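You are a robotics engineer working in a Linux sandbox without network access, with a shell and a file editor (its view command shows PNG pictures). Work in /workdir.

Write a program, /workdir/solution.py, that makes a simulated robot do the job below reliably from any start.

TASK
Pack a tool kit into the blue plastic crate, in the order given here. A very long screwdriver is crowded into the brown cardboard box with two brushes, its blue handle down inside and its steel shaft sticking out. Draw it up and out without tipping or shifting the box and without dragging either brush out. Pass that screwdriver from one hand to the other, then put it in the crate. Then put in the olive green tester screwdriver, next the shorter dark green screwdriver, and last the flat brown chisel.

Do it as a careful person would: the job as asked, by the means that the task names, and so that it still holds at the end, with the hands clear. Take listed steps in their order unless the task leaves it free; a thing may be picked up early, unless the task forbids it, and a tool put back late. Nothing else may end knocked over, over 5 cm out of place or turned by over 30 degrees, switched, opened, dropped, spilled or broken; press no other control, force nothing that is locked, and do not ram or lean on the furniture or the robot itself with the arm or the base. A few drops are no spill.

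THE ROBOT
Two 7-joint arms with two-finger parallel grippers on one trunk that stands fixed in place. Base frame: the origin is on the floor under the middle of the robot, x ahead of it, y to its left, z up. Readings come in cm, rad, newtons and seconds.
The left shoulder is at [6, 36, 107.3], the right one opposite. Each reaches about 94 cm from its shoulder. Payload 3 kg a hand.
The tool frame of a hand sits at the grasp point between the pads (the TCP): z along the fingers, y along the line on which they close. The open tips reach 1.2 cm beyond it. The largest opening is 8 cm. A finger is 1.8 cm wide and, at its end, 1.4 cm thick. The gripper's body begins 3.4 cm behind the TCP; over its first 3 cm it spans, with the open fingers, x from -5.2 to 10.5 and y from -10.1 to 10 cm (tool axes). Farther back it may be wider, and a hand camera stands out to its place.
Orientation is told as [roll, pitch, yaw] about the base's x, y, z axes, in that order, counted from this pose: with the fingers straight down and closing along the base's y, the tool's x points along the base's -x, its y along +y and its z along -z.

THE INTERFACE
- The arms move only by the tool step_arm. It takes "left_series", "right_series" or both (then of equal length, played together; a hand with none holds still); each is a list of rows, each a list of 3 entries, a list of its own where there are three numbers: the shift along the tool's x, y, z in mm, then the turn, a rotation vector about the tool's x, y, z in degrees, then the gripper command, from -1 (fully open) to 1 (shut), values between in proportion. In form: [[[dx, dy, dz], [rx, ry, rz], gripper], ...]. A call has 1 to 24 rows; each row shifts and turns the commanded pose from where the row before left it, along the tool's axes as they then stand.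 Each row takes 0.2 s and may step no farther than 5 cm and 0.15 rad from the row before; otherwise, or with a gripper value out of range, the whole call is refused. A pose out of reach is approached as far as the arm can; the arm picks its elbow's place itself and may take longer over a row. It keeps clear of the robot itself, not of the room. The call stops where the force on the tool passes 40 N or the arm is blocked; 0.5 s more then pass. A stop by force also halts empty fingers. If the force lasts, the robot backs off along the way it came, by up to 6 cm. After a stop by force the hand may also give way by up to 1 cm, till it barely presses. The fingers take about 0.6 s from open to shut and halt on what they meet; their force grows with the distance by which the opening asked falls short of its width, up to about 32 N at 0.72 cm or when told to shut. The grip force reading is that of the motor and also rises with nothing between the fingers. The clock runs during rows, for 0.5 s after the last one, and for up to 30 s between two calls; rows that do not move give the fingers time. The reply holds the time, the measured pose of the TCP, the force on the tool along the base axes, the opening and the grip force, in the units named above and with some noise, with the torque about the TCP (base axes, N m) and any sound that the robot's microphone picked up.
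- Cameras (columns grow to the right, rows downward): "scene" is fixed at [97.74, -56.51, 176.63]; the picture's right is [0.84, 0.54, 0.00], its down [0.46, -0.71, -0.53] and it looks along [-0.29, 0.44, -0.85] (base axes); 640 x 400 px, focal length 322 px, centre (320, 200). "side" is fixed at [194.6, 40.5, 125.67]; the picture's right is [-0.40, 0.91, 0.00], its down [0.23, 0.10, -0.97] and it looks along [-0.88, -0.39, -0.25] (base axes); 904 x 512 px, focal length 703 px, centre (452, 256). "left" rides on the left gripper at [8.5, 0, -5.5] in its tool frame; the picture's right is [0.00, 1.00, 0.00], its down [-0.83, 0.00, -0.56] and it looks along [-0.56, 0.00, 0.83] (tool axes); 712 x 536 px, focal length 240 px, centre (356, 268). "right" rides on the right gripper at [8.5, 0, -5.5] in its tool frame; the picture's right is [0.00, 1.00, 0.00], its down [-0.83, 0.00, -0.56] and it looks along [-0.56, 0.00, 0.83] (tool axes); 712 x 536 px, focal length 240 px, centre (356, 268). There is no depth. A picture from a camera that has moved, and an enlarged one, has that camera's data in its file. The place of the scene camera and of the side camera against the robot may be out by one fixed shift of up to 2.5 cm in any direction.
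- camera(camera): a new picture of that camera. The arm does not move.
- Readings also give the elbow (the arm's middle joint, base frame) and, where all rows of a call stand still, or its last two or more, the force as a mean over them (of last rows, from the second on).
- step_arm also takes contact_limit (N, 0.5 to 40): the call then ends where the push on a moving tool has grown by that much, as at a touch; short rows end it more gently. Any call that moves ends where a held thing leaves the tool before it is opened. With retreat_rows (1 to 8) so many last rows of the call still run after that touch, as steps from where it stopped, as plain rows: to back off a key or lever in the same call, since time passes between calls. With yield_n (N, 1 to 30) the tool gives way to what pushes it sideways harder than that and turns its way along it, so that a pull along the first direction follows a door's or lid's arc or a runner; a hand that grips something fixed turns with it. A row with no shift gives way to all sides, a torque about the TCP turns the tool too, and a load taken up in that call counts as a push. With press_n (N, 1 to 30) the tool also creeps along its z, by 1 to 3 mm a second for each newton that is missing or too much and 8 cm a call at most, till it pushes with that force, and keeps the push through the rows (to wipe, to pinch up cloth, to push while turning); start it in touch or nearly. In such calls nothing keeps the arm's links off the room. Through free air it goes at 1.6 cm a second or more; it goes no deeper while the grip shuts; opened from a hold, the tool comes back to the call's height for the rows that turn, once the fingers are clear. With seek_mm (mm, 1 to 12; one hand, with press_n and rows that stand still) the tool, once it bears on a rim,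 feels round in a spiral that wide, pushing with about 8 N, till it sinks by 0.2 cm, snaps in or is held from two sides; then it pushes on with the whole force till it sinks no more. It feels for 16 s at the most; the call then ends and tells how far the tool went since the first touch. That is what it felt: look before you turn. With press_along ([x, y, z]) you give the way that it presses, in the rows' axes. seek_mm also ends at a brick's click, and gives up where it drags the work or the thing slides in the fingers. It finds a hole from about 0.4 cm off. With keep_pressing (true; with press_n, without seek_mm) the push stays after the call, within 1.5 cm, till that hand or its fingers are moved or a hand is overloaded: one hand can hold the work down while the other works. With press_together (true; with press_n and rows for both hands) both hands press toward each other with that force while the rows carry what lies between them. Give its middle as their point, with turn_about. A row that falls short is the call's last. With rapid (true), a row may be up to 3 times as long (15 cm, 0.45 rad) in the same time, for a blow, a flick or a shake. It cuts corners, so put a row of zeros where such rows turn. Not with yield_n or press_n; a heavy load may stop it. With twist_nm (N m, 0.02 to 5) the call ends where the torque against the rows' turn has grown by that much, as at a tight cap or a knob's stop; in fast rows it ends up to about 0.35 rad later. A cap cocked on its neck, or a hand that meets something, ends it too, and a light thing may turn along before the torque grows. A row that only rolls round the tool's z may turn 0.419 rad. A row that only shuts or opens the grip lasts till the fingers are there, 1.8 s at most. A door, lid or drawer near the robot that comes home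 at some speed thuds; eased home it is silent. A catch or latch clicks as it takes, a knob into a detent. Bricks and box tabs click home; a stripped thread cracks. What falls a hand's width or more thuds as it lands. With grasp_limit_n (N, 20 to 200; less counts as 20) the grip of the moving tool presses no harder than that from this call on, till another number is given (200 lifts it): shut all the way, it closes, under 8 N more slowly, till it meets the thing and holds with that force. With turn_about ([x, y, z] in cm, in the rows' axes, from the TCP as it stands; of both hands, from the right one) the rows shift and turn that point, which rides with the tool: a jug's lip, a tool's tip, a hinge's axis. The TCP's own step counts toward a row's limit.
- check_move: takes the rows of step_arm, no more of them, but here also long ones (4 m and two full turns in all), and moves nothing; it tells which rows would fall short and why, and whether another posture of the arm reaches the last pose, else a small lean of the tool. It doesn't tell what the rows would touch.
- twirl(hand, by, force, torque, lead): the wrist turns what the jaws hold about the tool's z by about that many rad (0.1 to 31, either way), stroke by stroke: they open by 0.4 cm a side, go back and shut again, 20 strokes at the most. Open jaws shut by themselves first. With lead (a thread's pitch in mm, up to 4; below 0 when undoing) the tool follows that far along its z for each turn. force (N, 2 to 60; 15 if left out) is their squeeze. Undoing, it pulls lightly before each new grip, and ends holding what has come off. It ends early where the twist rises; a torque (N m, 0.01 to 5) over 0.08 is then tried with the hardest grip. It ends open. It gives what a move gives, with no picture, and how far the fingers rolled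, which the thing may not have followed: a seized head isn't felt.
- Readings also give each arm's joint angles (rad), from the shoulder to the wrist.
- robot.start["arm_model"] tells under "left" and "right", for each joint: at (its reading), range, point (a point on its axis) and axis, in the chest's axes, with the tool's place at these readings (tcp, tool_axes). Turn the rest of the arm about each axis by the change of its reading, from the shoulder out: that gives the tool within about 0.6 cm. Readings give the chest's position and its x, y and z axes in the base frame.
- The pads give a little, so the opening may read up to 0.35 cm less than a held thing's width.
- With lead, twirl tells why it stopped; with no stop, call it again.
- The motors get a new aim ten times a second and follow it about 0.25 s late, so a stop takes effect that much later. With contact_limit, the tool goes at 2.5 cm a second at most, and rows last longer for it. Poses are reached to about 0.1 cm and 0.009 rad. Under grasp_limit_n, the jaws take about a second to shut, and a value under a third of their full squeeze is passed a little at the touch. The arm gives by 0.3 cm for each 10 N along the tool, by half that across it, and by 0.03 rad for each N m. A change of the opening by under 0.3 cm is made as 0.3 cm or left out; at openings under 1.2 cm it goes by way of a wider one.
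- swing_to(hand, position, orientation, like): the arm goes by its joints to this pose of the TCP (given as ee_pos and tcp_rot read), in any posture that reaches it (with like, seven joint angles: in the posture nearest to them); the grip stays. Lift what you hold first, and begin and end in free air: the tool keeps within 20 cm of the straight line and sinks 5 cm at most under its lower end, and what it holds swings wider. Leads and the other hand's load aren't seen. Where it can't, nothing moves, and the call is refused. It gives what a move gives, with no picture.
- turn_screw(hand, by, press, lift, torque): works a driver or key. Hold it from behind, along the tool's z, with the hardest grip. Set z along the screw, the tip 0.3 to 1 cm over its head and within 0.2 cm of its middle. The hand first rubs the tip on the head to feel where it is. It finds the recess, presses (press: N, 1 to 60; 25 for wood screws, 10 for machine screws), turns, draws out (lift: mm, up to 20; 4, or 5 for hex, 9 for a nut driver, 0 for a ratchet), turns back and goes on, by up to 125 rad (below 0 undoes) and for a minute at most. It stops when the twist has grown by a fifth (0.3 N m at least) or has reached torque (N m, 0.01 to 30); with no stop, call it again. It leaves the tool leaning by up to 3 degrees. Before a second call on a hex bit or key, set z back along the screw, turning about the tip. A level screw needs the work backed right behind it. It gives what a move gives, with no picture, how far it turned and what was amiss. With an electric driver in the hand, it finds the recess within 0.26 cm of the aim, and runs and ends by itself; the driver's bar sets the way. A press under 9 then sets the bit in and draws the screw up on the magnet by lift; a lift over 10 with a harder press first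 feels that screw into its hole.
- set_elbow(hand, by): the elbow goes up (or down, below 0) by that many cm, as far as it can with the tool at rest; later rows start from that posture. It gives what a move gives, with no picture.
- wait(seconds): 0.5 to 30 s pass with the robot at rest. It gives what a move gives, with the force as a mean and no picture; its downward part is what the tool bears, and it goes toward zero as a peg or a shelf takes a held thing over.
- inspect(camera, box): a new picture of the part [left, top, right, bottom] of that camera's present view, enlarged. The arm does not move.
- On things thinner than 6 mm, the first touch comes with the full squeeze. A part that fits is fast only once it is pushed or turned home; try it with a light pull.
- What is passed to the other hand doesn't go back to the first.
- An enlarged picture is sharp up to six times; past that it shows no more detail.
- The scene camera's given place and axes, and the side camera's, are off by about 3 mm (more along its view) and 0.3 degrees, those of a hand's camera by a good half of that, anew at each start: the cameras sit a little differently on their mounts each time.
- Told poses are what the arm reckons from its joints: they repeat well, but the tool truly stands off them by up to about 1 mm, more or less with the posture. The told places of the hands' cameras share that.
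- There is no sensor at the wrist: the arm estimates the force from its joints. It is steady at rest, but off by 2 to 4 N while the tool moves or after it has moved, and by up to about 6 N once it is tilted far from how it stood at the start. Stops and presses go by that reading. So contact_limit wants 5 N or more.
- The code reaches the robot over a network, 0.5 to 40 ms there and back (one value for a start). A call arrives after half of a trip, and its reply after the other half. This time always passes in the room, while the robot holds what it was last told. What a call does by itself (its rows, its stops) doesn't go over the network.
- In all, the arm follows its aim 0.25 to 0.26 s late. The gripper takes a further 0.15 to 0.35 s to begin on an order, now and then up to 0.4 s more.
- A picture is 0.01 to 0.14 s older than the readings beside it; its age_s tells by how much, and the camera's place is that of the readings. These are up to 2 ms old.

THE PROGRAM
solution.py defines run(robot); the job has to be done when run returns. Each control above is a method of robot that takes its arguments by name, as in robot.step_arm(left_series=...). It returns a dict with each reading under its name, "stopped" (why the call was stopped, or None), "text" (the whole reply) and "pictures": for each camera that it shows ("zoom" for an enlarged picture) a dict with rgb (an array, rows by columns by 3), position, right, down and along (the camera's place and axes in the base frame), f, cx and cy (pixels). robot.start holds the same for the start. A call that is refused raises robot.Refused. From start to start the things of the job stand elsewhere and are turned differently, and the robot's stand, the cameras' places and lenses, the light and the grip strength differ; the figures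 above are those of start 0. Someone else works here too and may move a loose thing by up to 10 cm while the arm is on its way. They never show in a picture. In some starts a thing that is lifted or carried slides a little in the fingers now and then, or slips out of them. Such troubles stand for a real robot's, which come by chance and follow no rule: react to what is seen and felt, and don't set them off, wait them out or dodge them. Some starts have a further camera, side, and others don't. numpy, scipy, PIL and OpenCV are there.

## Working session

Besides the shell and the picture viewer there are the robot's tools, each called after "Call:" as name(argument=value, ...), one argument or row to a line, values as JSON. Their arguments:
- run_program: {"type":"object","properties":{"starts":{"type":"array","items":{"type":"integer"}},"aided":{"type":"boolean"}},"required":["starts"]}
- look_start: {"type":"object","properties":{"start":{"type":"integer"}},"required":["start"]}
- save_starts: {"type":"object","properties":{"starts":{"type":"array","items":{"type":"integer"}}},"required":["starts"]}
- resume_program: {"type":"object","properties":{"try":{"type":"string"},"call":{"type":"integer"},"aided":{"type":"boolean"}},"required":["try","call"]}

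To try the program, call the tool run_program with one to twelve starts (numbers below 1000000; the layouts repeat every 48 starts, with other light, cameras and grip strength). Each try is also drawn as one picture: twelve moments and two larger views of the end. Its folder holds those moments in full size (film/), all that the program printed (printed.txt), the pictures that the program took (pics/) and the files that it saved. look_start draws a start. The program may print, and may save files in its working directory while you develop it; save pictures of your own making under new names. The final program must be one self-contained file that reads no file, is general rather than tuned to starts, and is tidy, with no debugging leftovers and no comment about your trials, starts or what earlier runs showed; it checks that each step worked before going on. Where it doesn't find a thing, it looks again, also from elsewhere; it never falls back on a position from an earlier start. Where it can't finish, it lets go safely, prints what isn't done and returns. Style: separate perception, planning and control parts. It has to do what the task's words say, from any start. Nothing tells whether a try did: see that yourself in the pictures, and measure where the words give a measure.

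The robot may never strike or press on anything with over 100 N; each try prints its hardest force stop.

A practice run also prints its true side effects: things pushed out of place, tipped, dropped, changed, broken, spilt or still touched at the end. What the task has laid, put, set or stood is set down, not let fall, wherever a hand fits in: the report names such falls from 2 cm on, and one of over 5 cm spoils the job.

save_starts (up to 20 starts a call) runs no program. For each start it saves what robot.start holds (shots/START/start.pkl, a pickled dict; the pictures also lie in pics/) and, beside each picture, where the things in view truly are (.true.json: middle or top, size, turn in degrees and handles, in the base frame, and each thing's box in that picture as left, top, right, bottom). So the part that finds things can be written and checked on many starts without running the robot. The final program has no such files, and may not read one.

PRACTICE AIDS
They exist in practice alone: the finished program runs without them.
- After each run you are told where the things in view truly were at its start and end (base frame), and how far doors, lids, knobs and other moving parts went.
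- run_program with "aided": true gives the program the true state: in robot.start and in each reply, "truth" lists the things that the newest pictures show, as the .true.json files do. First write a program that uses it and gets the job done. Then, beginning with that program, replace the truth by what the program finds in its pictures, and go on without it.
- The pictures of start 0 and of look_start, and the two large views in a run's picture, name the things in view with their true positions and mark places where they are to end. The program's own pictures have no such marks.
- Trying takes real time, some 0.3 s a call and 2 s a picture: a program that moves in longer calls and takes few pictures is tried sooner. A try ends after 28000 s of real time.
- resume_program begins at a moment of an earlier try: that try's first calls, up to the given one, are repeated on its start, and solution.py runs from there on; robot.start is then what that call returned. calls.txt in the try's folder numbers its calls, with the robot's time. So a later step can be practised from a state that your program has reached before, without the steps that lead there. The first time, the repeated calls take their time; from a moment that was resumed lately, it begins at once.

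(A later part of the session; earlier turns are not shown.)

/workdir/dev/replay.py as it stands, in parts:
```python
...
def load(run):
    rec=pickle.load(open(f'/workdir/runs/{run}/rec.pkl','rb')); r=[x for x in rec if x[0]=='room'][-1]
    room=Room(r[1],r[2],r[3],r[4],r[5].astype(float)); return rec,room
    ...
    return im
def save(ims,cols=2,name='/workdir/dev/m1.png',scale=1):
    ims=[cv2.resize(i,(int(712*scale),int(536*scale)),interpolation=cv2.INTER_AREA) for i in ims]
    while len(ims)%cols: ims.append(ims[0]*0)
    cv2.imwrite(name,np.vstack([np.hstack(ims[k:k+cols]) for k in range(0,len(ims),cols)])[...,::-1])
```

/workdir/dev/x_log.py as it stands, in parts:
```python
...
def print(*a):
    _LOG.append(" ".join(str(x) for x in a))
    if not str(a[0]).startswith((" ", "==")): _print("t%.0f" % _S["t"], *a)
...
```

View /workdir/runs/039_start1013/film.png

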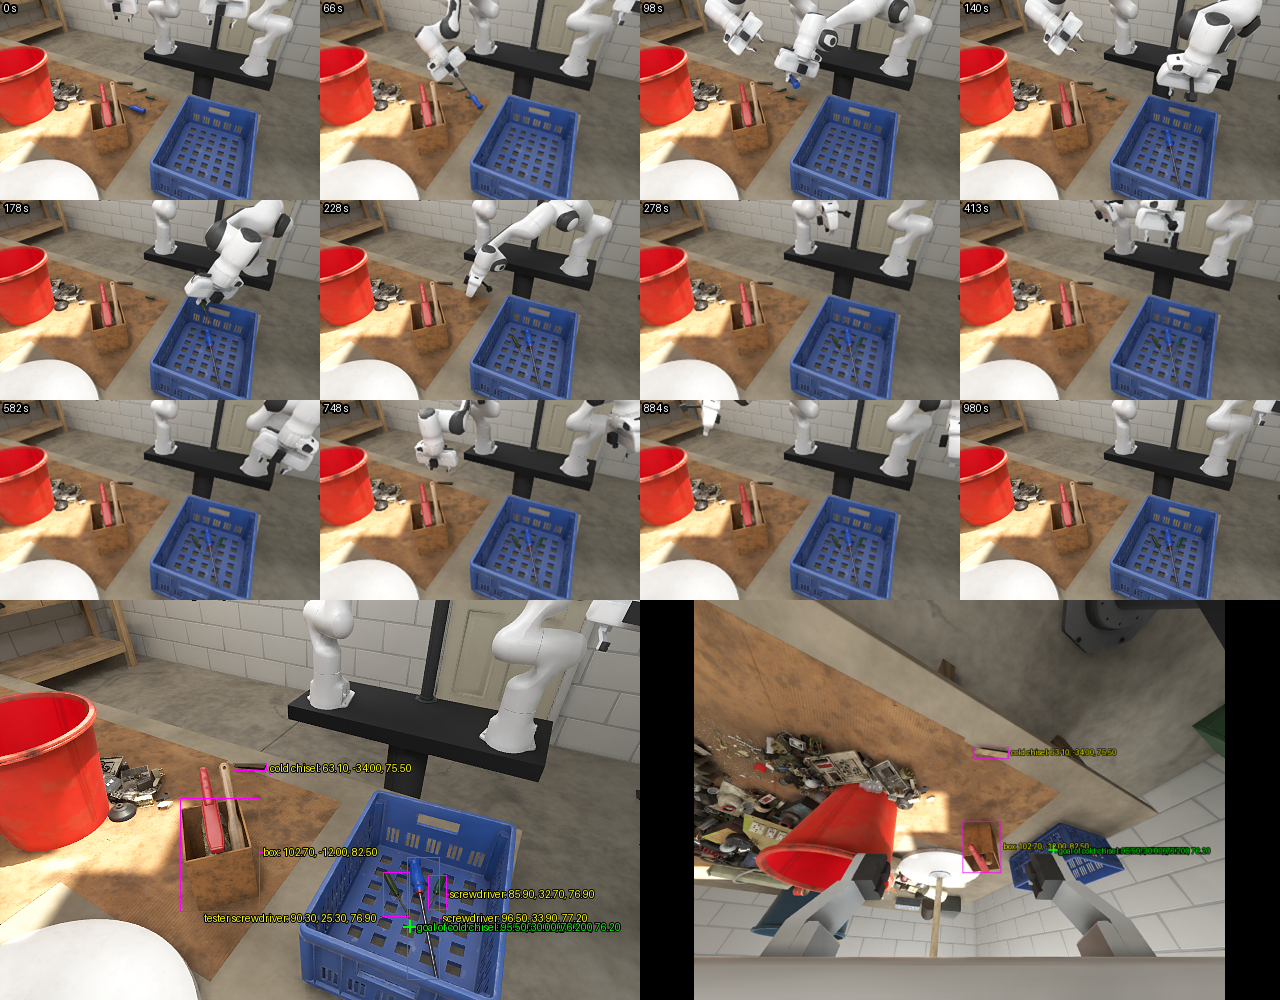

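```bash
cd /workdir; ls runs/039_start1013/pics | grep png | tr '\n' ' '; echo; cat src/b_perception.py
```

```text
000_left.png 000_right.png 000_scene.png 000_side.png 002_left.png 003_right.png 005_left.png 006_right.png 008_left.png 009_right.png 012_left.png 013_right.png 015_left.png 016_right.png 017_zoom.png 019_zoom.png 023_right.png 030_right.png 038_zoom.png 044_zoom.png 053_scene.png 060_scene.png 061_zoom.png 069_left.png 070_scene.png 074_left.png 080_left.png 085_scene.png 090_scene.png 098_left.png 099_scene.png 104_left.png 109_left.png 114_scene.png 118_scene.png 125_left.png 126_scene.png 129_zoom.png 132_zoom.png 137_zoom.png 140_zoom.png 144_zoom.png 148_zoom.png 152_zoom.png 155_zoom.png 158_zoom.png 161_zoom.png 165_zoom.png 168_zoom.png 172_zoom.png 175_zoom.png 182_zoom.png 185_zoom.png 188_zoom.png 191_zoom.png 194_zoom.png 199_zoom.png 202_zoom.png 205_zoom.png 209_zoom.png 213_left.png 216_zoom.png 219_zoom.png 226_zoom.png 233_zoom.png 236_zoom.png 239_zoom.png 242_zoom.png 245_zoom.png 249_zoom.png 252_zoom.png 255_zoom.png 258_zoom.png 261_zoom.png 266_left.png 269_zoom.png 272_zoom.png 275_zoom.png 282_zoom.png 285_zoom.png 292_zoom.png 298_zoom.png 303_zoom.png 306_zoom.png 309_zoom.png 312_zoom.png 315_zoom.png 319_zoom.png 322_zoom.png 325_zoom.png 330_zoom.png 333_zoom.png 336_zoom.png 340_zoom.png 343_zoom.png 346_zoom.png 350_zoom.png 353_zoom.png 357_zoom.png 360_zoom.png 364_zoom.png 367_zoom.png 371_zoom.png 374_zoom.png 377_zoom.png 381_left.png 384_zoom.png 387_zoom.png 391_zoom.png 396_zoom.png 399_zoom.png 402_zoom.png 405_zoom.png 408_zoom.png 411_zoom.png 414_zoom.png 417_zoom.png 421_zoom.png 424_zoom.png 427_zoom.png 430_zoom.png 433_zoom.png 436_zoom.png 439_zoom.png 444_zoom.png 447_zoom.png 450_zoom.png 453_zoom.png 458_zoom.png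 461_zoom.png 


# =============================================================================
# Perception
# =============================================================================

def ramp(x, low, high):
    return np.clip((x - low) / (high - low), 0, 1)


def sample(image, pixels):
    """Bilinear values of an image at pixels (..., 2)."""
    grid = pixels.reshape(pixels.shape[0], -1, 2).astype(np.float32)
    values = cv2.remap(image, grid, None, cv2.INTER_LINEAR, borderMode=cv2.BORDER_CONSTANT)
    return values.reshape(pixels.shape[:-1] + image.shape[2:])


def chroma(log_rgb):
    """Green against magenta, and blue against red, of logarithmic RGB values (..., 3)."""
    r, g, b = np.moveaxis(log_rgb, -1, 0)
    return 2 * g - r - b, b - r


def colour_match(log_rgb, name):
    """How well white-balanced logarithmic RGB values fit a colour, from 0 to 1."""
    green, blue = chroma(log_rgb)
    if name == "blue":
        return ramp(blue, 0.22, 0.45) * ramp(green, 0.05, -0.08)
    if name == "deep blue":
        return ramp(blue, 0.78, 1.04)
    if name == "green":
        return ramp(green, 0.08, 0.24) * ramp(blue, 0.05, 0.17)
    if name == "olive":
        return ramp(green, 0.08, 0.2) * ramp(blue, 0.19, 0.07)
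    return ramp(green, -0.06, 0.0) * ramp(green, 0.2, 0.12) * ramp(blue, 0.02, -0.08)


def colour_cast(view):
    """A camera's tint, taken from the grey surfaces that fill most of a wide view."""
    tints = np.c_[chroma(view.log[::4, ::4][view.clear[::4, ::4] > 0])]
    grey = np.array([0.05, -0.2])
    for radius in (0.35, 0.25, 0.15, 0.12, 0.12):
        distances = np.linalg.norm(tints - grey, axis=1)
        grey = np.median(tints[distances <= max(radius, np.percentile(distances, 5))], axis=0)
    return np.array([-grey[1], grey[0], grey[1]], np.float32) / 2


class View:
    """A picture with its camera, and a mask of the pixels that the robot does not hide."""

    def __init__(self, picture, cast=0.0):
        self.rgb = np.asarray(picture["rgb"])
        self.eye = np.asarray(picture["position"], float)
        self.focal = float(picture["f"])
        lens = [[self.focal, 0, picture["cx"] - 0.5], [0, self.focal, picture["cy"] - 0.5], [0, 0, 1]]
        self.matrix = np.array(lens) @ np.array([picture[k] for k in ("right", "down", "along")])
        self.size = self.rgb.shape[1::-1]
        self.log = np.log(cv2.GaussianBlur(self.rgb.astype(np.float32), (0, 0), 0.7) + 12) - cast
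        self.clear = np.ones(self.rgb.shape[:2], np.float32)

    def project(self, points):
        p = (points - self.eye) @ self.matrix.T
        return p[..., :2] / np.maximum(p[..., 2:], 0.05)

    def depth(self, points):
        return (points - self.eye) @ self.matrix[2]

    def homography(self, z):
        """Maps (x, y) on the level z to pixels."""
        return self.matrix @ np.array([[1, 0, -self.eye[0]], [0, 1, -self.eye[1]], [0, 0, z - self.eye[2]]])

    def blank_solid(self, mask, points):
        """Clears from a mask what the convex solid with these corners covers."""
        a, b = (points[k] for k in np.triu_indices(len(points), 1))
        da, db = self.depth(a) - 0.5, self.depth(b) - 0.5
        cut = da * db < 0
        crossings = a[cut] + (b - a)[cut] * (da[cut] / (da - db)[cut])[:, None]
        ahead = np.vstack([points[self.depth(points) >= 0.5], crossings])
        if len(ahead) > 2:
            pixels = np.clip(self.project(ahead), -2e4, 2e4).astype(np.int32)
            cv2.fillConvexPoly(mask, cv2.convexHull(pixels), 0)

    def blank_balls(self, mask, balls):
        balls = balls[self.depth(balls[:, :3]) > balls[:, 3]]
        rays = balls[:, :3] - self.eye
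        depths = self.depth(balls[:, :3])
        radii = self.focal * balls[:, 3] * np.linalg.norm(rays, axis=1) / depths ** 2
        for (u, v), radius in zip(self.project(balls[:, :3]), radii):
            if abs(u) < 4000 and abs(v) < 4000 and radius < 1500:
                cv2.circle(mask, (int(u), int(v)), int(radius) + 1, 0, -1)

    def blank_hand(self, tcp, opening):
        """Masks the hand that carries this camera."""
        self.blank_solid(self.clear, carry(tcp, corners((-2.2, -10.2, -6), (2.2, 10.2, -3.4))))
        for side in (-1, 1):
            y = opening / 2
            pad = corners((-1.05, y - 0.15, -0.7), (1.05, y + 1.55, 1.3))
            root = corners((-1.2, y + 0.9, -3.6), (1.2, y + 2.8, -2.2))
            for solid in (pad, np.vstack([pad[::2], root])):
                self.blank_solid(self.clear, carry(tcp, solid * (1, side, 1)))

    def open_to_bench(self, room):
        """The mask of pixels in which neither robot, walls, box nor clutter hide the bench."""
        mask = self.clear.copy()
        high = CRATE_SIZE * (0.5, 0.5, 1)
        for axis, side in itertools.product((0, 1), (-1, 1)):
            low = -high * (1, 1, 0)
            low[axis] = high[axis] - CRATE_WALL
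            self.blank_solid(mask, carry(room.crate, corners(low, high) * (side, side, 1)))
        if room.box is not None:
            high = BOX_SIZE * (0.5, 0.5, 1)
            self.blank_solid(mask, carry(room.box, corners(-high * (1, 1, 0), high)))
        points = room.clutter[::1 + len(room.clutter) // 6000]
        self.blank_balls(mask, np.c_[points, np.full(len(points), 0.5)])
        return mask


class Chart:
    """A grid of square cells on a level; rows run along y, columns along x."""

    def __init__(self, low, high, cell):
        self.low, self.cell = np.asarray(low, float), cell
        self.size = tuple(np.ceil((np.asarray(high) - low) / cell).astype(int))

    def warp(self, view, image, z):
        to_level = [[self.cell, 0, self.low[0]], [0, self.cell, self.low[1]], [0, 0, 1]]
        out = cv2.warpPerspective(image, view.homography(z) @ to_level, self.size,
                                  flags=cv2.INTER_LINEAR | cv2.WARP_INVERSE_MAP)
        out[view.depth(self.points(z)) < 1] = 0
        return out

    def points(self, z):
        rows, columns = np.indices(self.size[::-1])
        return np.dstack([self.place(np.dstack([columns, rows])), np.full(rows.shape, z)])

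    def place(self, cells):
        return self.low + np.asarray(cells) * self.cell

    def count(self, points):
        cells = np.round((points[:, :2] - self.low) / self.cell).astype(int)
        cells = cells[((cells >= 0) & (cells < self.size)).all(1)]
        counts = np.zeros(self.size[::-1], np.float32)
        np.add.at(counts, (cells[:, 1], cells[:, 0]), 1)
        return counts

    def mean_over(self, image, offsets):
        """For each cell, the mean of an image at the given (x, y) offsets from it."""
        reach = int(np.abs(offsets).max() / self.cell) + 2
        kernel = Chart((-reach * self.cell,) * 2, ((reach + 0.5) * self.cell,) * 2, self.cell).count(offsets)
        return cv2.filter2D(image, -1, kernel / kernel.sum(), borderType=cv2.BORDER_CONSTANT)


def rectangle_sides(length, width, yaw, step=0.2):
    """Points along the two long and the two short sides of a rectangle."""
    rot = spin(EZ, yaw)[:2, :2]
    along, across = (np.arange(step / 2, d, step) - d / 2 for d in (length, width))
    sides = [np.c_[along, np.full_like(along, k * width / 2)] for k in (-1, 1)]
    sides += [np.c_[np.full_like(across, k * length / 2), across] for k in (-1, 1)]
    return [side @ rot.T for side in sides]


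# ---- depth ------------------------------------------------------------------

def stereo_cloud(centre, around, planes=96):
    """Points and their colours, from a view and four views shifted crosswise round it."""
    def detail(view):
        return view.log - cv2.GaussianBlur(view.log, (0, 0), 4)

    def window(image):
        return cv2.blur(cv2.transform(image, np.ones((1, 3), np.float32)), (7, 7))

    nearness = np.linspace(1 / (centre.eye[2] + 30), 1 / 15, planes)
    own = detail(centre)
    own_power = window(own * own) + 3e-4
    layers = [np.dstack([detail(view), view.clear]) for view in around]
    agreement = np.empty((planes,) + centre.clear.shape, np.float16)
    for k, z in enumerate(centre.eye[2] - 1 / nearness):
        scores = []
        for view, layer in zip(around, layers):
            moved = cv2.warpPerspective(layer, view.homography(z) @ inverse(centre.homography(z)),
                                        centre.size, flags=cv2.INTER_LINEAR | cv2.WARP_INVERSE_MAP)
            seen = cv2.cvtColor(moved, cv2.COLOR_RGBA2RGB)
            score = 2 * window(own * seen) / (own_power + window(seen * seen))
            scores.append(np.where(moved[..., 3] > 0.99, score, -1))
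        agreement[k] = (np.maximum(scores[0], scores[2]) + np.maximum(scores[1], scores[3])) / 2
    peak = np.clip(agreement.argmax(0), 1, planes - 2)
    below, best, above = (np.take_along_axis(agreement, peak[None] + d, 0)[0].astype(float) for d in (-1, 0, 1))
    plane = peak + np.clip(0.5 * (below - above) / np.minimum(below - 2 * best + above, -1e-6), -0.5, 0.5)
    rival, breadth = np.full(best.shape, -1.0), np.maximum(peak / 4.5 - 2, 3)
    for k in range(planes):
        rival = np.maximum(rival, np.where(np.abs(peak - k) > breadth, agreement[k], -1))
    sure = (best > 0.65) & (best - rival > 0.12) & (peak < planes - 2) & (centre.clear > 0)
    patches = np.where(sure, plane * 16, -16).astype(np.int16)
    cv2.filterSpeckles(patches, -16, 60, 12)
    v, u = np.nonzero(patches > 0)
    rays = np.c_[u, v, np.ones(len(u))] @ inverse(centre.matrix).T
    drop = 1 / np.interp(plane[v, u], np.arange(planes), nearness)
    downward = rays[:, 2] < -0.25 * np.linalg.norm(rays, axis=1)
    points = centre.eye + rays * (drop / np.maximum(-rays[:, 2], 1e-3))[:, None]
    return points[downward], centre.log[v, u][downward]


def find_bench(points):
    """The bench's level and its outline, counter-clockwise."""
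    counts, edges = np.histogram(points[:, 2], np.arange(40, 105, 0.5))
    level = edges[ndimage.uniform_filter1d(counts, 3).argmax()]
    for _ in range(3):
        level = np.median(points[np.abs(points[:, 2] - level) < 1.2, 2])
    chart = Chart((20, -80), (125, 80), 1.0)
    filled = chart.count(points[np.abs(points[:, 2] - level) < 1.0]) > 3
    labels, _ = ndimage.label(ndimage.binary_dilation(filled, iterations=2))
    filled &= np.bincount(labels[filled], minlength=labels.max() + 1)[labels] > 60
    if filled.sum() < 200:
        raise Setback("the bench was not found")
    cells = np.argwhere(filled)[:, ::-1].astype(np.int32)
    return level, chart.place(cv2.convexHull(cells, clockwise=False)[:, 0])


def find_rim(points, length, width):
    """Middle, yaw and covered share of the rectangle that runs best through the points."""
    chart = Chart((30, -70), (135, 75), 0.25)
    filled = np.minimum(cv2.GaussianBlur(np.minimum(chart.count(points), 2), (0, 0), 1.3), 0.8) / 0.8
    best = (-1.0, None, None)
    for yaw in np.radians(np.arange(0, 180, 1.5)):
        score = chart.mean_over(filled, np.vstack(rectangle_sides(length, width, yaw)))
        score -= 0.5 * chart.mean_over(filled, np.vstack(rectangle_sides(length + 3, width + 3, yaw)))
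        _, top, _, cell = cv2.minMaxLoc(score)
        if top > best[0]:
            best = (top, chart.place(cell), yaw)
    return best


def heaps(points):
    """For each point, the number of the heap of touching points that it belongs to."""
    cells = np.round((points - points.min(0, initial=np.inf)) / Room.CELL).astype(int) // 2
    grid = np.zeros(cells.max(0, initial=0) + 1, bool)
    grid[tuple(cells.T)] = True
    return ndimage.label(grid, np.ones((3, 3, 3)))[0][tuple(cells.T)]


def find_clutter(points, level, crate, box):
    """Points that fill all else that stands on the bench or reaches over it."""
    points = points[(points[:, 2] > level + 2.8) & (points[:, 2] < level + 45)]
    points = points[block_distance(points, crate, CRATE_SIZE) > 2.0]
    if box is not None:
        points = points[block_distance(points, box, BOX_SIZE) > 1.3]
    cells, counts = np.unique(np.round(points / Room.CELL).astype(int), axis=0, return_counts=True)
    points = cells[counts > 1] * Room.CELL
    heap = heaps(points)
    points = points[np.bincount(heap)[heap] > 12]
    overhanging = points[:, 2] > level + BOX_SIZE[2] - 3
    bottom = np.where(overhanging, points[:, 2] - 1.8, level)
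    columns = [points[points[:, 2] - d >= bottom] - d * EZ for d in np.arange(0, BOX_SIZE[2], Room.CELL)]
    return np.unique(np.round(np.vstack(columns), 2), axis=0)


def true_clutter(room):
    """The room's clutter without the small heaps that glints on its tools have added."""
    heap, apart = heaps(room.clutter), room.tool_distance(room.clutter, None)
    return room.clutter[np.isin(heap, heap[apart > 5.5])]


def build_room(points, colours, views):
    """The room's model from a stereo cloud and the views that it came from."""
    level, outline = find_bench(points)
    height = points[:, 2] - level
    blue = colour_match(colours, "blue") > 0.5
    rim = blue & (np.abs(height - CRATE_SIZE[2] + 1) < 2.5)
    share, middle, yaw = find_rim(points[rim], *CRATE_SIZE[:2] - CRATE_WALL)
    if share < 0.25:
        raise Setback("the crate was not found")
    crate = pose(spin(EZ, yaw), (*middle, level))
    crate, share = fit_crate(views, crate)
    if not share > 0.3:
        raise Setback("the crate's outline does not fit")
< truncated lines 277-375 >
...heading(T))
    return [np.r_[forward[:, 0] * along, 0, 0, 0], np.r_[forward[:, 1] * across, 0, 0, 0],
            np.r_[0, 0, 0, EZ * turn]]


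def crate_outline(T, eye):
    """The crate's outer edges as they stand against the bench: the rim's, or the foot's."""
    local_eye = (eye - T[:3, 3]) @ T[:3, :3]
    points, normals = [], []
    for axis, side in itertools.product((0, 1), (-1, 1)):
        outward, along = np.eye(3)[axis] * side, np.eye(3)[1 - axis]
        half = CRATE_SIZE[axis] / 2
        if local_eye @ outward - half < 0.04 * (local_eye[2] - CRATE_SIZE[2]):
            middle = outward * half + EZ * (CRATE_SIZE[2] - 0.4)
        else:
            middle = outward * (half - 0.3) + 0.4 * EZ
        line = middle + np.linspace(-1, 1, 20)[:, None] * along * (CRATE_SIZE[1 - axis] / 2 - 3.5)
        across = unit(np.cross(along, line - local_eye))
        points.append(line)
        normals.append(across * np.sign(across @ outward)[:, None])
    return Outline(carry(T, np.vstack(points)), np.vstack(normals) @ T[:3, :3].T,
                   np.repeat(np.arange(4), 20), np.ones(80, bool))


def crate_match(views, T, masks=None):
    """How well the crate fits at T; 0 if too little of it is in view."""
    match, _ = outline_match(views, masks or [view.clear for view in views], crate_outline, "blue", T, 0.55)
    ends, sides = ([m for k, m in match.items() if k // 2 == axis] for axis in (0, 1))
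    return min(np.mean(ends), np.mean(sides)) if ends and sides else 0.0


def fit_crate(views, T, rise=0.0):
    """The crate's pose near T, its height free by rise, and how well it fits."""
    freedoms = level_freedoms(T, 2.0, 2.0, 0.08) + [np.r_[EZ * rise, 0, 0, 0]]
    T = fit_outline(views, [view.clear for view in views], crate_outline, "blue", T, T[:3, 3], freedoms, (2.0, 1.5))
    return T, crate_match(views, T)


def seek_crate(view, T, span, turn=0.0, rise=0.0):
    """The crate's pose within a span and a turn of T, and how well it fits."""
    shifts = np.linspace(-span, span, int(span) + 1)
    starts = [T @ pose(spin(EZ, yaw), (x, y, 0)) for x, y, yaw
              in zip(*combinations(shifts, shifts, np.linspace(-turn, turn, int(turn / 0.06) + 1)))]
    starts.sort(key=lambda start: -crate_match([view], start))
    return max((fit_crate([view], start, rise) for start in starts[:12]), key=lambda fit: fit[1])


def follow_crate(view, earlier, T):
    """The crate's new pose if it has left the pose T, at which an earlier view of the same camera shows it."""
    masks = [view.clear * earlier.clear]
    if crate_match([view], T, masks) >= crate_match([earlier], T, masks) - 0.3:
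        return None
    moved, match = seek_crate(view, T, 11, 0.36)
    fresh = match > max(0.5, crate_match([earlier], moved, masks) + 0.3)
    return moved if fresh and np.dot(gap(moved, T), (1, 20)) > 1.5 else None


def end_on(eye, tool, T):
    """Whether an eye sees a tool's handle so nearly from one end that its place along the axis is lost."""
    return abs(unit(tool.point(T, tool.handle / 2) - eye) @ T[:3, 0]) > 0.8


def tool_outline(tool):
    """A function that gives a tool's outline. Its parts: the two sides, the ends, the shaft."""
    s = np.linspace(0.4, tool.handle - 0.3, 22)
    if not tool.flat:
        s = np.r_[s, np.linspace(tool.handle + 0.8, tool.length - 0.6, 10 + int(tool.length / 3))]
    widening = (tool.radius(s + 0.2) - tool.radius(s - 0.2)) / 0.4

    def outline(T, eye):
        axis = T[:3, 0]
        centres = tool.point(T, np.r_[s, 0, tool.handle]) + T[:3, 2] * tool.lying * tool.flat
        rays = unit(centres - eye)
        across = unit(np.cross(axis, rays))
        ahead = np.cross(rays, across)
        spoke = T[:3, 1] * np.sign(across @ T[:3, 1])[:, None] if tool.flat else across
        points, normals, parts = [], [], []
        for part, side in enumerate((-1, 1)):
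            points.append(centres[:-2] + side * spoke[:-2] * tool.radius(s)[:, None])
            normals.append(unit(side * across[:-2] - ahead[:-2] * widening[:, None]))
            parts.append(np.where(s < tool.handle, part, 3))
        for k, side, radius in ((-2, -1, tool.radius(0)), (-1, 1, tool.radius(tool.handle))):
            if end_on(eye, tool, T):
                continue
            bulge = 0 if tool.flat else radius * abs(rays[k] @ axis)
            spread = np.linspace(-0.6, 0.6, 6)[:, None] * spoke[k] * radius
            points.append(centres[k] + side * ahead[k] * bulge + spread)
            normals.append(np.tile(side * ahead[k], (6, 1)))
            parts.append(np.full(6, 2))
        parts = np.concatenate(parts)
        return Outline(np.vstack(points), np.vstack(normals), parts, (parts < 3) & (not tool.flat))

    return outline


@dataclass
class Sighting:
    pose: np.ndarray
    score: float      # how well the part in view fits, in outline and in colour
    edges: float      # how well its outline alone fits
    shown: float      # the share of the outline that is in view
    shaft: float = 0  # how plainly its shaft is seen


def fit_tool(view, mask, tool, T, freedoms, reaches, pivot):
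    outline = tool_outline(tool)
    T = fit_outline([view], [mask], outline, tool.colour, T, pivot, freedoms, reaches)
    match, shown = outline_match([view], [mask], outline, tool.colour, T, 0.2)
    if not match:
        return Sighting(T, 0.0, 0.0, 0.0)
    spine = tool.point(T, np.linspace(0.1, 0.9, 12) * tool.handle) + T[:3, 2] * tool.lying * tool.flat
    skin = view.project(np.vstack([spine + T[:3, 1] * k * tool.radius(2.0) for k in (-0.5, 0, 0.5)]))
    colours, tint = sample(view.log, skin)[sample(mask, skin) > 0.99], 1.0
    if len(colours) > 5:
        mottled = tool.flat * ramp(colours.mean(1).std(), 0.19, 0.28)
        tint = ramp(colour_match(colours, tool.colour).mean(), 0.3, 0.7) * (1 - mottled / 2)
    edges = np.mean(list(match.values()))
    return Sighting(T, tint * (edges + min(match.values())) / 2, edges, shown, tint * match.get(3, 0))


def as_seen(tool, in_crate):
    """The tool with the colour that tells it from the ground that it lies on."""
    return replace(tool, colour="deep blue") if in_crate and tool.colour == "blue" else tool


def fit_lying(view, mask, room, tool, T):
    freedoms = level_freedoms(T, 0.0 if end_on(view.eye, tool, T) else 1.6, 1.0, 2.5 / tool.length)
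    return fit_tool(view, mask, as_seen(tool, room.in_crate(tool.point(T))), T, freedoms, (1.6, 0.8, 0.4),
                    tool.point(T, tool.handle / 2))


# ---- finding the tools ------------------------------------------------------

def handle_guesses(tool, view, mask, chart, z):
    """Middles and headings of the tool, from patches of its handle's colour."""
    patch = chart.warp(view, colour_match(view.log, tool.colour) * mask, z) > 0.5
    patch = cv2.morphologyEx(patch.astype(np.uint8), cv2.MORPH_CLOSE, np.ones((3, 3)))
    patch = cv2.morphologyEx(patch, cv2.MORPH_OPEN, np.ones((3, 3)))
    count, labels, stats, _ = cv2.connectedComponentsWithStats(patch)
    share = stats[:, cv2.CC_STAT_AREA] * chart.cell ** 2 / (tool.handle * 2 * tool.radius(tool.handle / 2))
    fitting = [k for k in range(1, count) if 0.25 < share[k] < 2.5]
    for k in sorted(fitting, key=lambda k: abs(np.log(share[k])))[:3]:
        points = chart.place(np.argwhere(labels == k)[:, ::-1])
        axis = np.linalg.eigh(np.cov(points.T))[1][:, 1]
        for way in (axis, -axis):
            yield points.mean(0) + way * (tool.length - tool.handle) / 2, np.arctan2(way[1], way[0])


def bar_guesses(tool, view, mask, chart, z):
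    """Middles and headings of the tool, from calm rectangles of its size with edges all round."""
    layers = np.dstack([chart.warp(view, view.log, z), chart.warp(view, mask, z)])
    length, half = int(tool.length / chart.cell), round(tool.radius(0) / chart.cell)
    side = int(np.hypot(*chart.size))
    found = []
    for degrees in range(0, 180, 3):
        turn = cv2.getRotationMatrix2D((chart.size[0] / 2, chart.size[1] / 2), degrees, 1)
        turn[:, 2] += (side - np.array(chart.size)) / 2
        turned = cv2.warpAffine(layers, turn, (side, side))
        steps = []
        for axis, window in ((0, (5, 1)), (1, (1, 5))):
            smooth = cv2.blur(turned, window)
            before, after = np.roll(smooth, 1, axis), np.roll(smooth, -1, axis)
            step = np.sqrt(cv2.transform((after - before) ** 2, np.float32([[1, 1, 1, 0]])))
            steps.append(step / (step + 0.12) * (np.minimum(before[..., 3], after[..., 3]) > 0.99))
        lines, ends = cv2.blur(steps[0], (length, 1)), cv2.blur(steps[1], (1, 2 * half))
        ridge, ends = cv2.dilate(lines, np.ones((3, 1))), cv2.dilate(ends, np.ones((1, 3)))
        score = np.minimum(np.roll(ridge, half, 0), np.roll(ridge, -half, 0))
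        score += 0.4 * np.minimum(np.roll(ends, length // 2, 1), np.roll(ends, -(length // 2), 1))
        score -= 0.5 * (ridge + np.roll(lines, 2 * half, 0) + np.roll(lines, -2 * half, 0))
        _, top, _, cell = cv2.minMaxLoc(score)
        found.append((top, chart.place(cv2.invertAffineTransform(turn) @ (*cell, 1)), np.radians(degrees)))
    chosen = []
    for _, middle, yaw in sorted(found, key=lambda row: -row[0]):
        if len(chosen) < 5 and all(np.linalg.norm(middle - other) > 2.5 for other, _ in chosen):
            chosen.append((middle, yaw))
    return chosen


def search_chart(view, mask, room, centre, span):
    """A chart of the part of the bench within span of the centre that a view shows, or None."""
    coarse = Chart(np.asarray(centre[:2]) - span, np.asarray(centre[:2]) + span, 1.0)
    points = coarse.points(room.level)
    points = points[(coarse.warp(view, mask, room.level) > 0.99) & (room.inland(points) > -4)]
    return Chart(points.min(0)[:2] - 1, points.max(0)[:2] + 1, 0.15) if len(points) > 20 else None


def could_lie(room, tool, T):
    """Whether a tool at T would lie neither through the crate's wall nor where another tool does."""
    inside = room.in_crate(tool.point(T, np.linspace(0, tool.length, 20)))
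    spine = tool.point(T, np.linspace(0, tool.handle, 7))
    return inside.all() == inside.any() and np.median(room.tool_distance(spine, tool)) > 0.2


def sight_tool(views, room, tool, centre, span):
    """Sightings of a tool that lies on the bench or in the crate, the best first."""
    sightings = []
    for view in views:
        mask = view.open_to_bench(room)
        chart = search_chart(view, mask, room, centre, span)
        if chart is None:
            continue
        guess = bar_guesses if tool.flat else handle_guesses
        z = room.floor(centre) + tool.lying * (1 + tool.flat)
        for looks in dict.fromkeys([tool, as_seen(tool, True)]):
            for middle, yaw in guess(looks, view, mask, chart, z):
                T = tool.lying_at(middle, yaw, room.floor(np.r_[middle, 0]))
                if room.inland(middle) > -2 and not end_on(view.eye, tool, T):
                    sightings.append(fit_lying(view, mask, room, tool, T))
    sightings = [s for s in sightings if s.shown > 0.4 and could_lie(room, tool, s.pose)]
    return sorted(sightings, key=lambda s: -s.score * min(s.shown + 0.3, 1) - s.shaft)


def sight_again(view, room, tool, T):
    """Sightings of a tool that is expected at T; the one there comes first if it is sure."""
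    there = fit_lying(view, view.open_to_bench(room), room, tool, T)
    if there.edges > SURE_EDGES and there.shown > 0.6 and not tool.flat:
        return [replace(there, score=there.edges)]
    if there.score > SURE_SCORE and there.shown > 0.15:
        return [there]
    others = sight_tool([view], room, tool, tool.point(T), 17)
    return sorted(others + [there] * bool(there.shown > 0.15), key=lambda s: -s.score - s.shaft)


def fit_standing(views, room, tool, T):
    """Fits a tool that stands on its butt in the box to the end of its shaft."""
    def outline(at, eye):
        line = tool_outline(tool)(at, eye)
        bare = local_axes(line.points, at)[0] > tool.length - BARE_SHAFT
        return Outline(*(column[bare] for column in astuple(line)))

    masks = [view.clear for view in views]
    freedoms = [np.kron(size, T[:3, axis]) for axis in (1, 2) for size in ((1.2, 0), (0, 0.1))]
    T = fit_outline(views, masks, outline, tool.colour, T, tool.point(T, tool.length - BARE_SHAFT / 2),
                    freedoms, (1.6, 0.8, 0.4))
    match, shown = outline_match(views, masks, outline, tool.colour, T, 0.2)
    score = sum(match.values())
    return Sighting(shifted(T, T[:3, 0] * (room.level + tool.radius(0) - T[2, 3]) / T[2, 0]), score, score, shown)


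def sight_standing(views, room, tool):
    """Sightings of a tool that sticks out of the box, from the lines out of it that run through clutter."""
    if room.box is None:
        return []
    rng, half = np.random.default_rng(0), BOX_SIZE[:2] / 2 - BOX_WALL
    butts, rims = (carry(room.box, np.c_[rng.uniform(-half, half, (100000, 2)), np.full(100000, z)])
                   for z in (tool.radius(0), BOX_SIZE[2]))
    axes = unit(rims - butts)
    shafts = butts + axes * np.linspace(tool.length - BARE_SHAFT, tool.length - 1, 9)[:, None, None]
    misses = np.minimum(room.clutter_distance(shafts), 2).mean(0)
    sightings = []
    for k in np.argsort(misses)[:8]:
        if misses[k] < 1.0:
            rot = spin(EZ, np.arctan2(axes[k, 1], axes[k, 0])) @ spin(EY, -np.arcsin(axes[k, 2]))
            sightings.append(fit_standing(views, room, tool, pose(rot, butts[k])))
    return sorted(sightings, key=lambda s: -s.score)


def unchanged(view, earlier, points):
    """Whether two views of a fixed camera show the same at those of the points that both have in sight."""
    pixels = view.project(points)
    pixels = pixels[sample(view.clear * earlier.clear, pixels) > 0.99]
    return len(pixels) < 50 or np.corrcoef([sample(v.log, pixels).ravel() for v in (view, earlier)])[0, 1] > 0.7


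def sight_held(view, hold, tcp):
    """A sighting, in a view from the side, of a held tool that may have slid or swung between the fingers."""
    tool, expected, closing = hold.tool, tcp @ hold.grip, tcp[:3, 1]
    step = 1.6 / hold.lever
    slides, swings = combinations(np.arange(-5, 6) * 2.0, np.arange(-int(0.9 / step), int(0.9 / step) + 1) * step)
    oddness = np.hypot(slides / 2.5, swings / 0.25)
    best, best_merit = None, -np.inf
    for k in np.argsort(oddness):
        if best and best_merit > SURE_SCORE and oddness[k] > 0.6:
            break
        T = pose(spin(closing, swings[k]), tcp[:3, 3]) @ shifted(expected, expected[:3, 0] * slides[k] - tcp[:3, 3])
        freedoms = [np.r_[T[:3, 0] * 1.5, 0, 0, 0], np.r_[np.cross(T[:3, 0], closing) * 0.8, 0, 0, 0],
                    np.r_[0, 0, 0, closing * step]]
        sighting = fit_tool(view, view.clear, tool, T, freedoms, (1.5, 0.7, 0.4), tcp[:3, 3])
        merit = sighting.score * min(sighting.shown / 0.3, 1) - 0.02 * oddness[k]
        if merit > best_merit:
            best, best_merit = sighting, merit
    return best
```

```bash
cd /workdir; cat dev/replay.py; cat runs/039_start1013/pics/019_zoom.json; cat > /tmp/m.py <<'E'
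import json,glob,numpy as np,cv2,os
from PIL import Image
d='runs/039_start1013/pics/'
P=np.array([63.1,-34.0,75.5])
tiles=[]
for f in sorted(glob.glob(d+'*.json')):
    j=json.load(open(f)); im=np.array(Image.open(f[:-4]+'png').convert('RGB'))
    try:
        r=P-np.array(j['position']); 
    except Exception as e:
        print(f,j); continue
    z=r@np.array(j['along'])
    if z<1: continue
    u=j['cx']+j['f']*(r@np.array(j['right']))/z; v=j['cy']+j['f']*(r@np.array(j['down']))/z
    if 0<u<im.shape[1] and 0<v<im.shape[0] and 'scene' not in f:
        h=int(j['f']*11/z)
        pad=np.pad(im,((h,h),(h,h),(0,0)))
        t=cv2.resize(pad[int(v):int(v)+2*h,int(u):int(u)+2*h],(250,250),interpolation=cv2.INTER_CUBIC)
        cv2.putText(t,os.path.basename(f)[:-5],(3,14),0,0.5,(255,255,0),1)
        tiles.append(t)
print(len(tiles))
tiles=tiles[:30]
while len(tiles)%6: tiles.append(np.zeros_like(tiles[0]))
Image.fromarray(np.vstack([np.hstack(tiles[i:i+6]) for i in range(0,len(tiles),6)])).save('dev/m1.png')
E
python3 /tmp/m.py
```

```text
"""helpers to replay rec.pkl perception records"""
import sys,pickle,glob
sys.path.insert(0,'/workdir/dev')
import core
from core import *
np.set_printoptions(precision=2,suppress=True,linewidth=200)
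TOOLS={t.name:t for t in KIT}
def mkview(d):
    v=View.__new__(View); v.rgb=cv2.imdecode(d['rgb'],1); v.eye,v.matrix,v.focal=d['eye'],d['matrix'],d['focal']; v.size=v.rgb.shape[1::-1]
    v.log=np.log(cv2.GaussianBlur(v.rgb.astype(np.float32),(0,0),0.7)+12)-d['cast']
    v.clear=np.unpackbits(d['clear'])[:v.rgb.shape[0]*v.rgb.shape[1]].reshape(v.rgb.shape[:2]).astype(np.float32); return v
def load(run):
    rec=pickle.load(open(f'/workdir/runs/{run}/rec.pkl','rb')); r=[x for x in rec if x[0]=='room'][-1]
    room=Room(r[1],r[2],r[3],r[4],r[5].astype(float)); return rec,room
def setroom(room,d):
    room.relevel(d['level']-room.level); room.crate=d['crate'].copy(); room.tools={TOOLS[k]:T for k,T in d['tools'].items()}
def overlay(view,tool,T,mask=None,col=(255,0,255),im=None):
    if im is None:
        im=view.rgb.copy(); 
        if mask is not None: im[mask<0.5]=im[mask<0.5]//2+40
    for p in view.project(tool_outline(tool)(T,view.eye).points):
        if np.abs(p).max()<3000: cv2.circle(im,(int(p[0]),int(p[1])),1,col,-1)
    return im
def save(ims,cols=2,name='/workdir/dev/m1.png',scale=1):
    ims=[cv2.resize(i,(int(712*scale),int(536*scale)),interpolation=cv2.INTER_AREA) for i in ims]
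    while len(ims)%cols: ims.append(ims[0]*0)
    cv2.imwrite(name,np.vstack([np.hstack(ims[k:k+cols]) for k in range(0,len(ims),cols)])[...,::-1])
{"position": [57.75, -26.05, 126.07], "right": [0.0055, 1.0, -0.004], "down": [0.854, -0.0026, 0.5203], "along": [0.5203, -0.0063, -0.854], "f": 450.0, "cx": 352.3, "cy": 502.1, "age_s": 0.102}63
```

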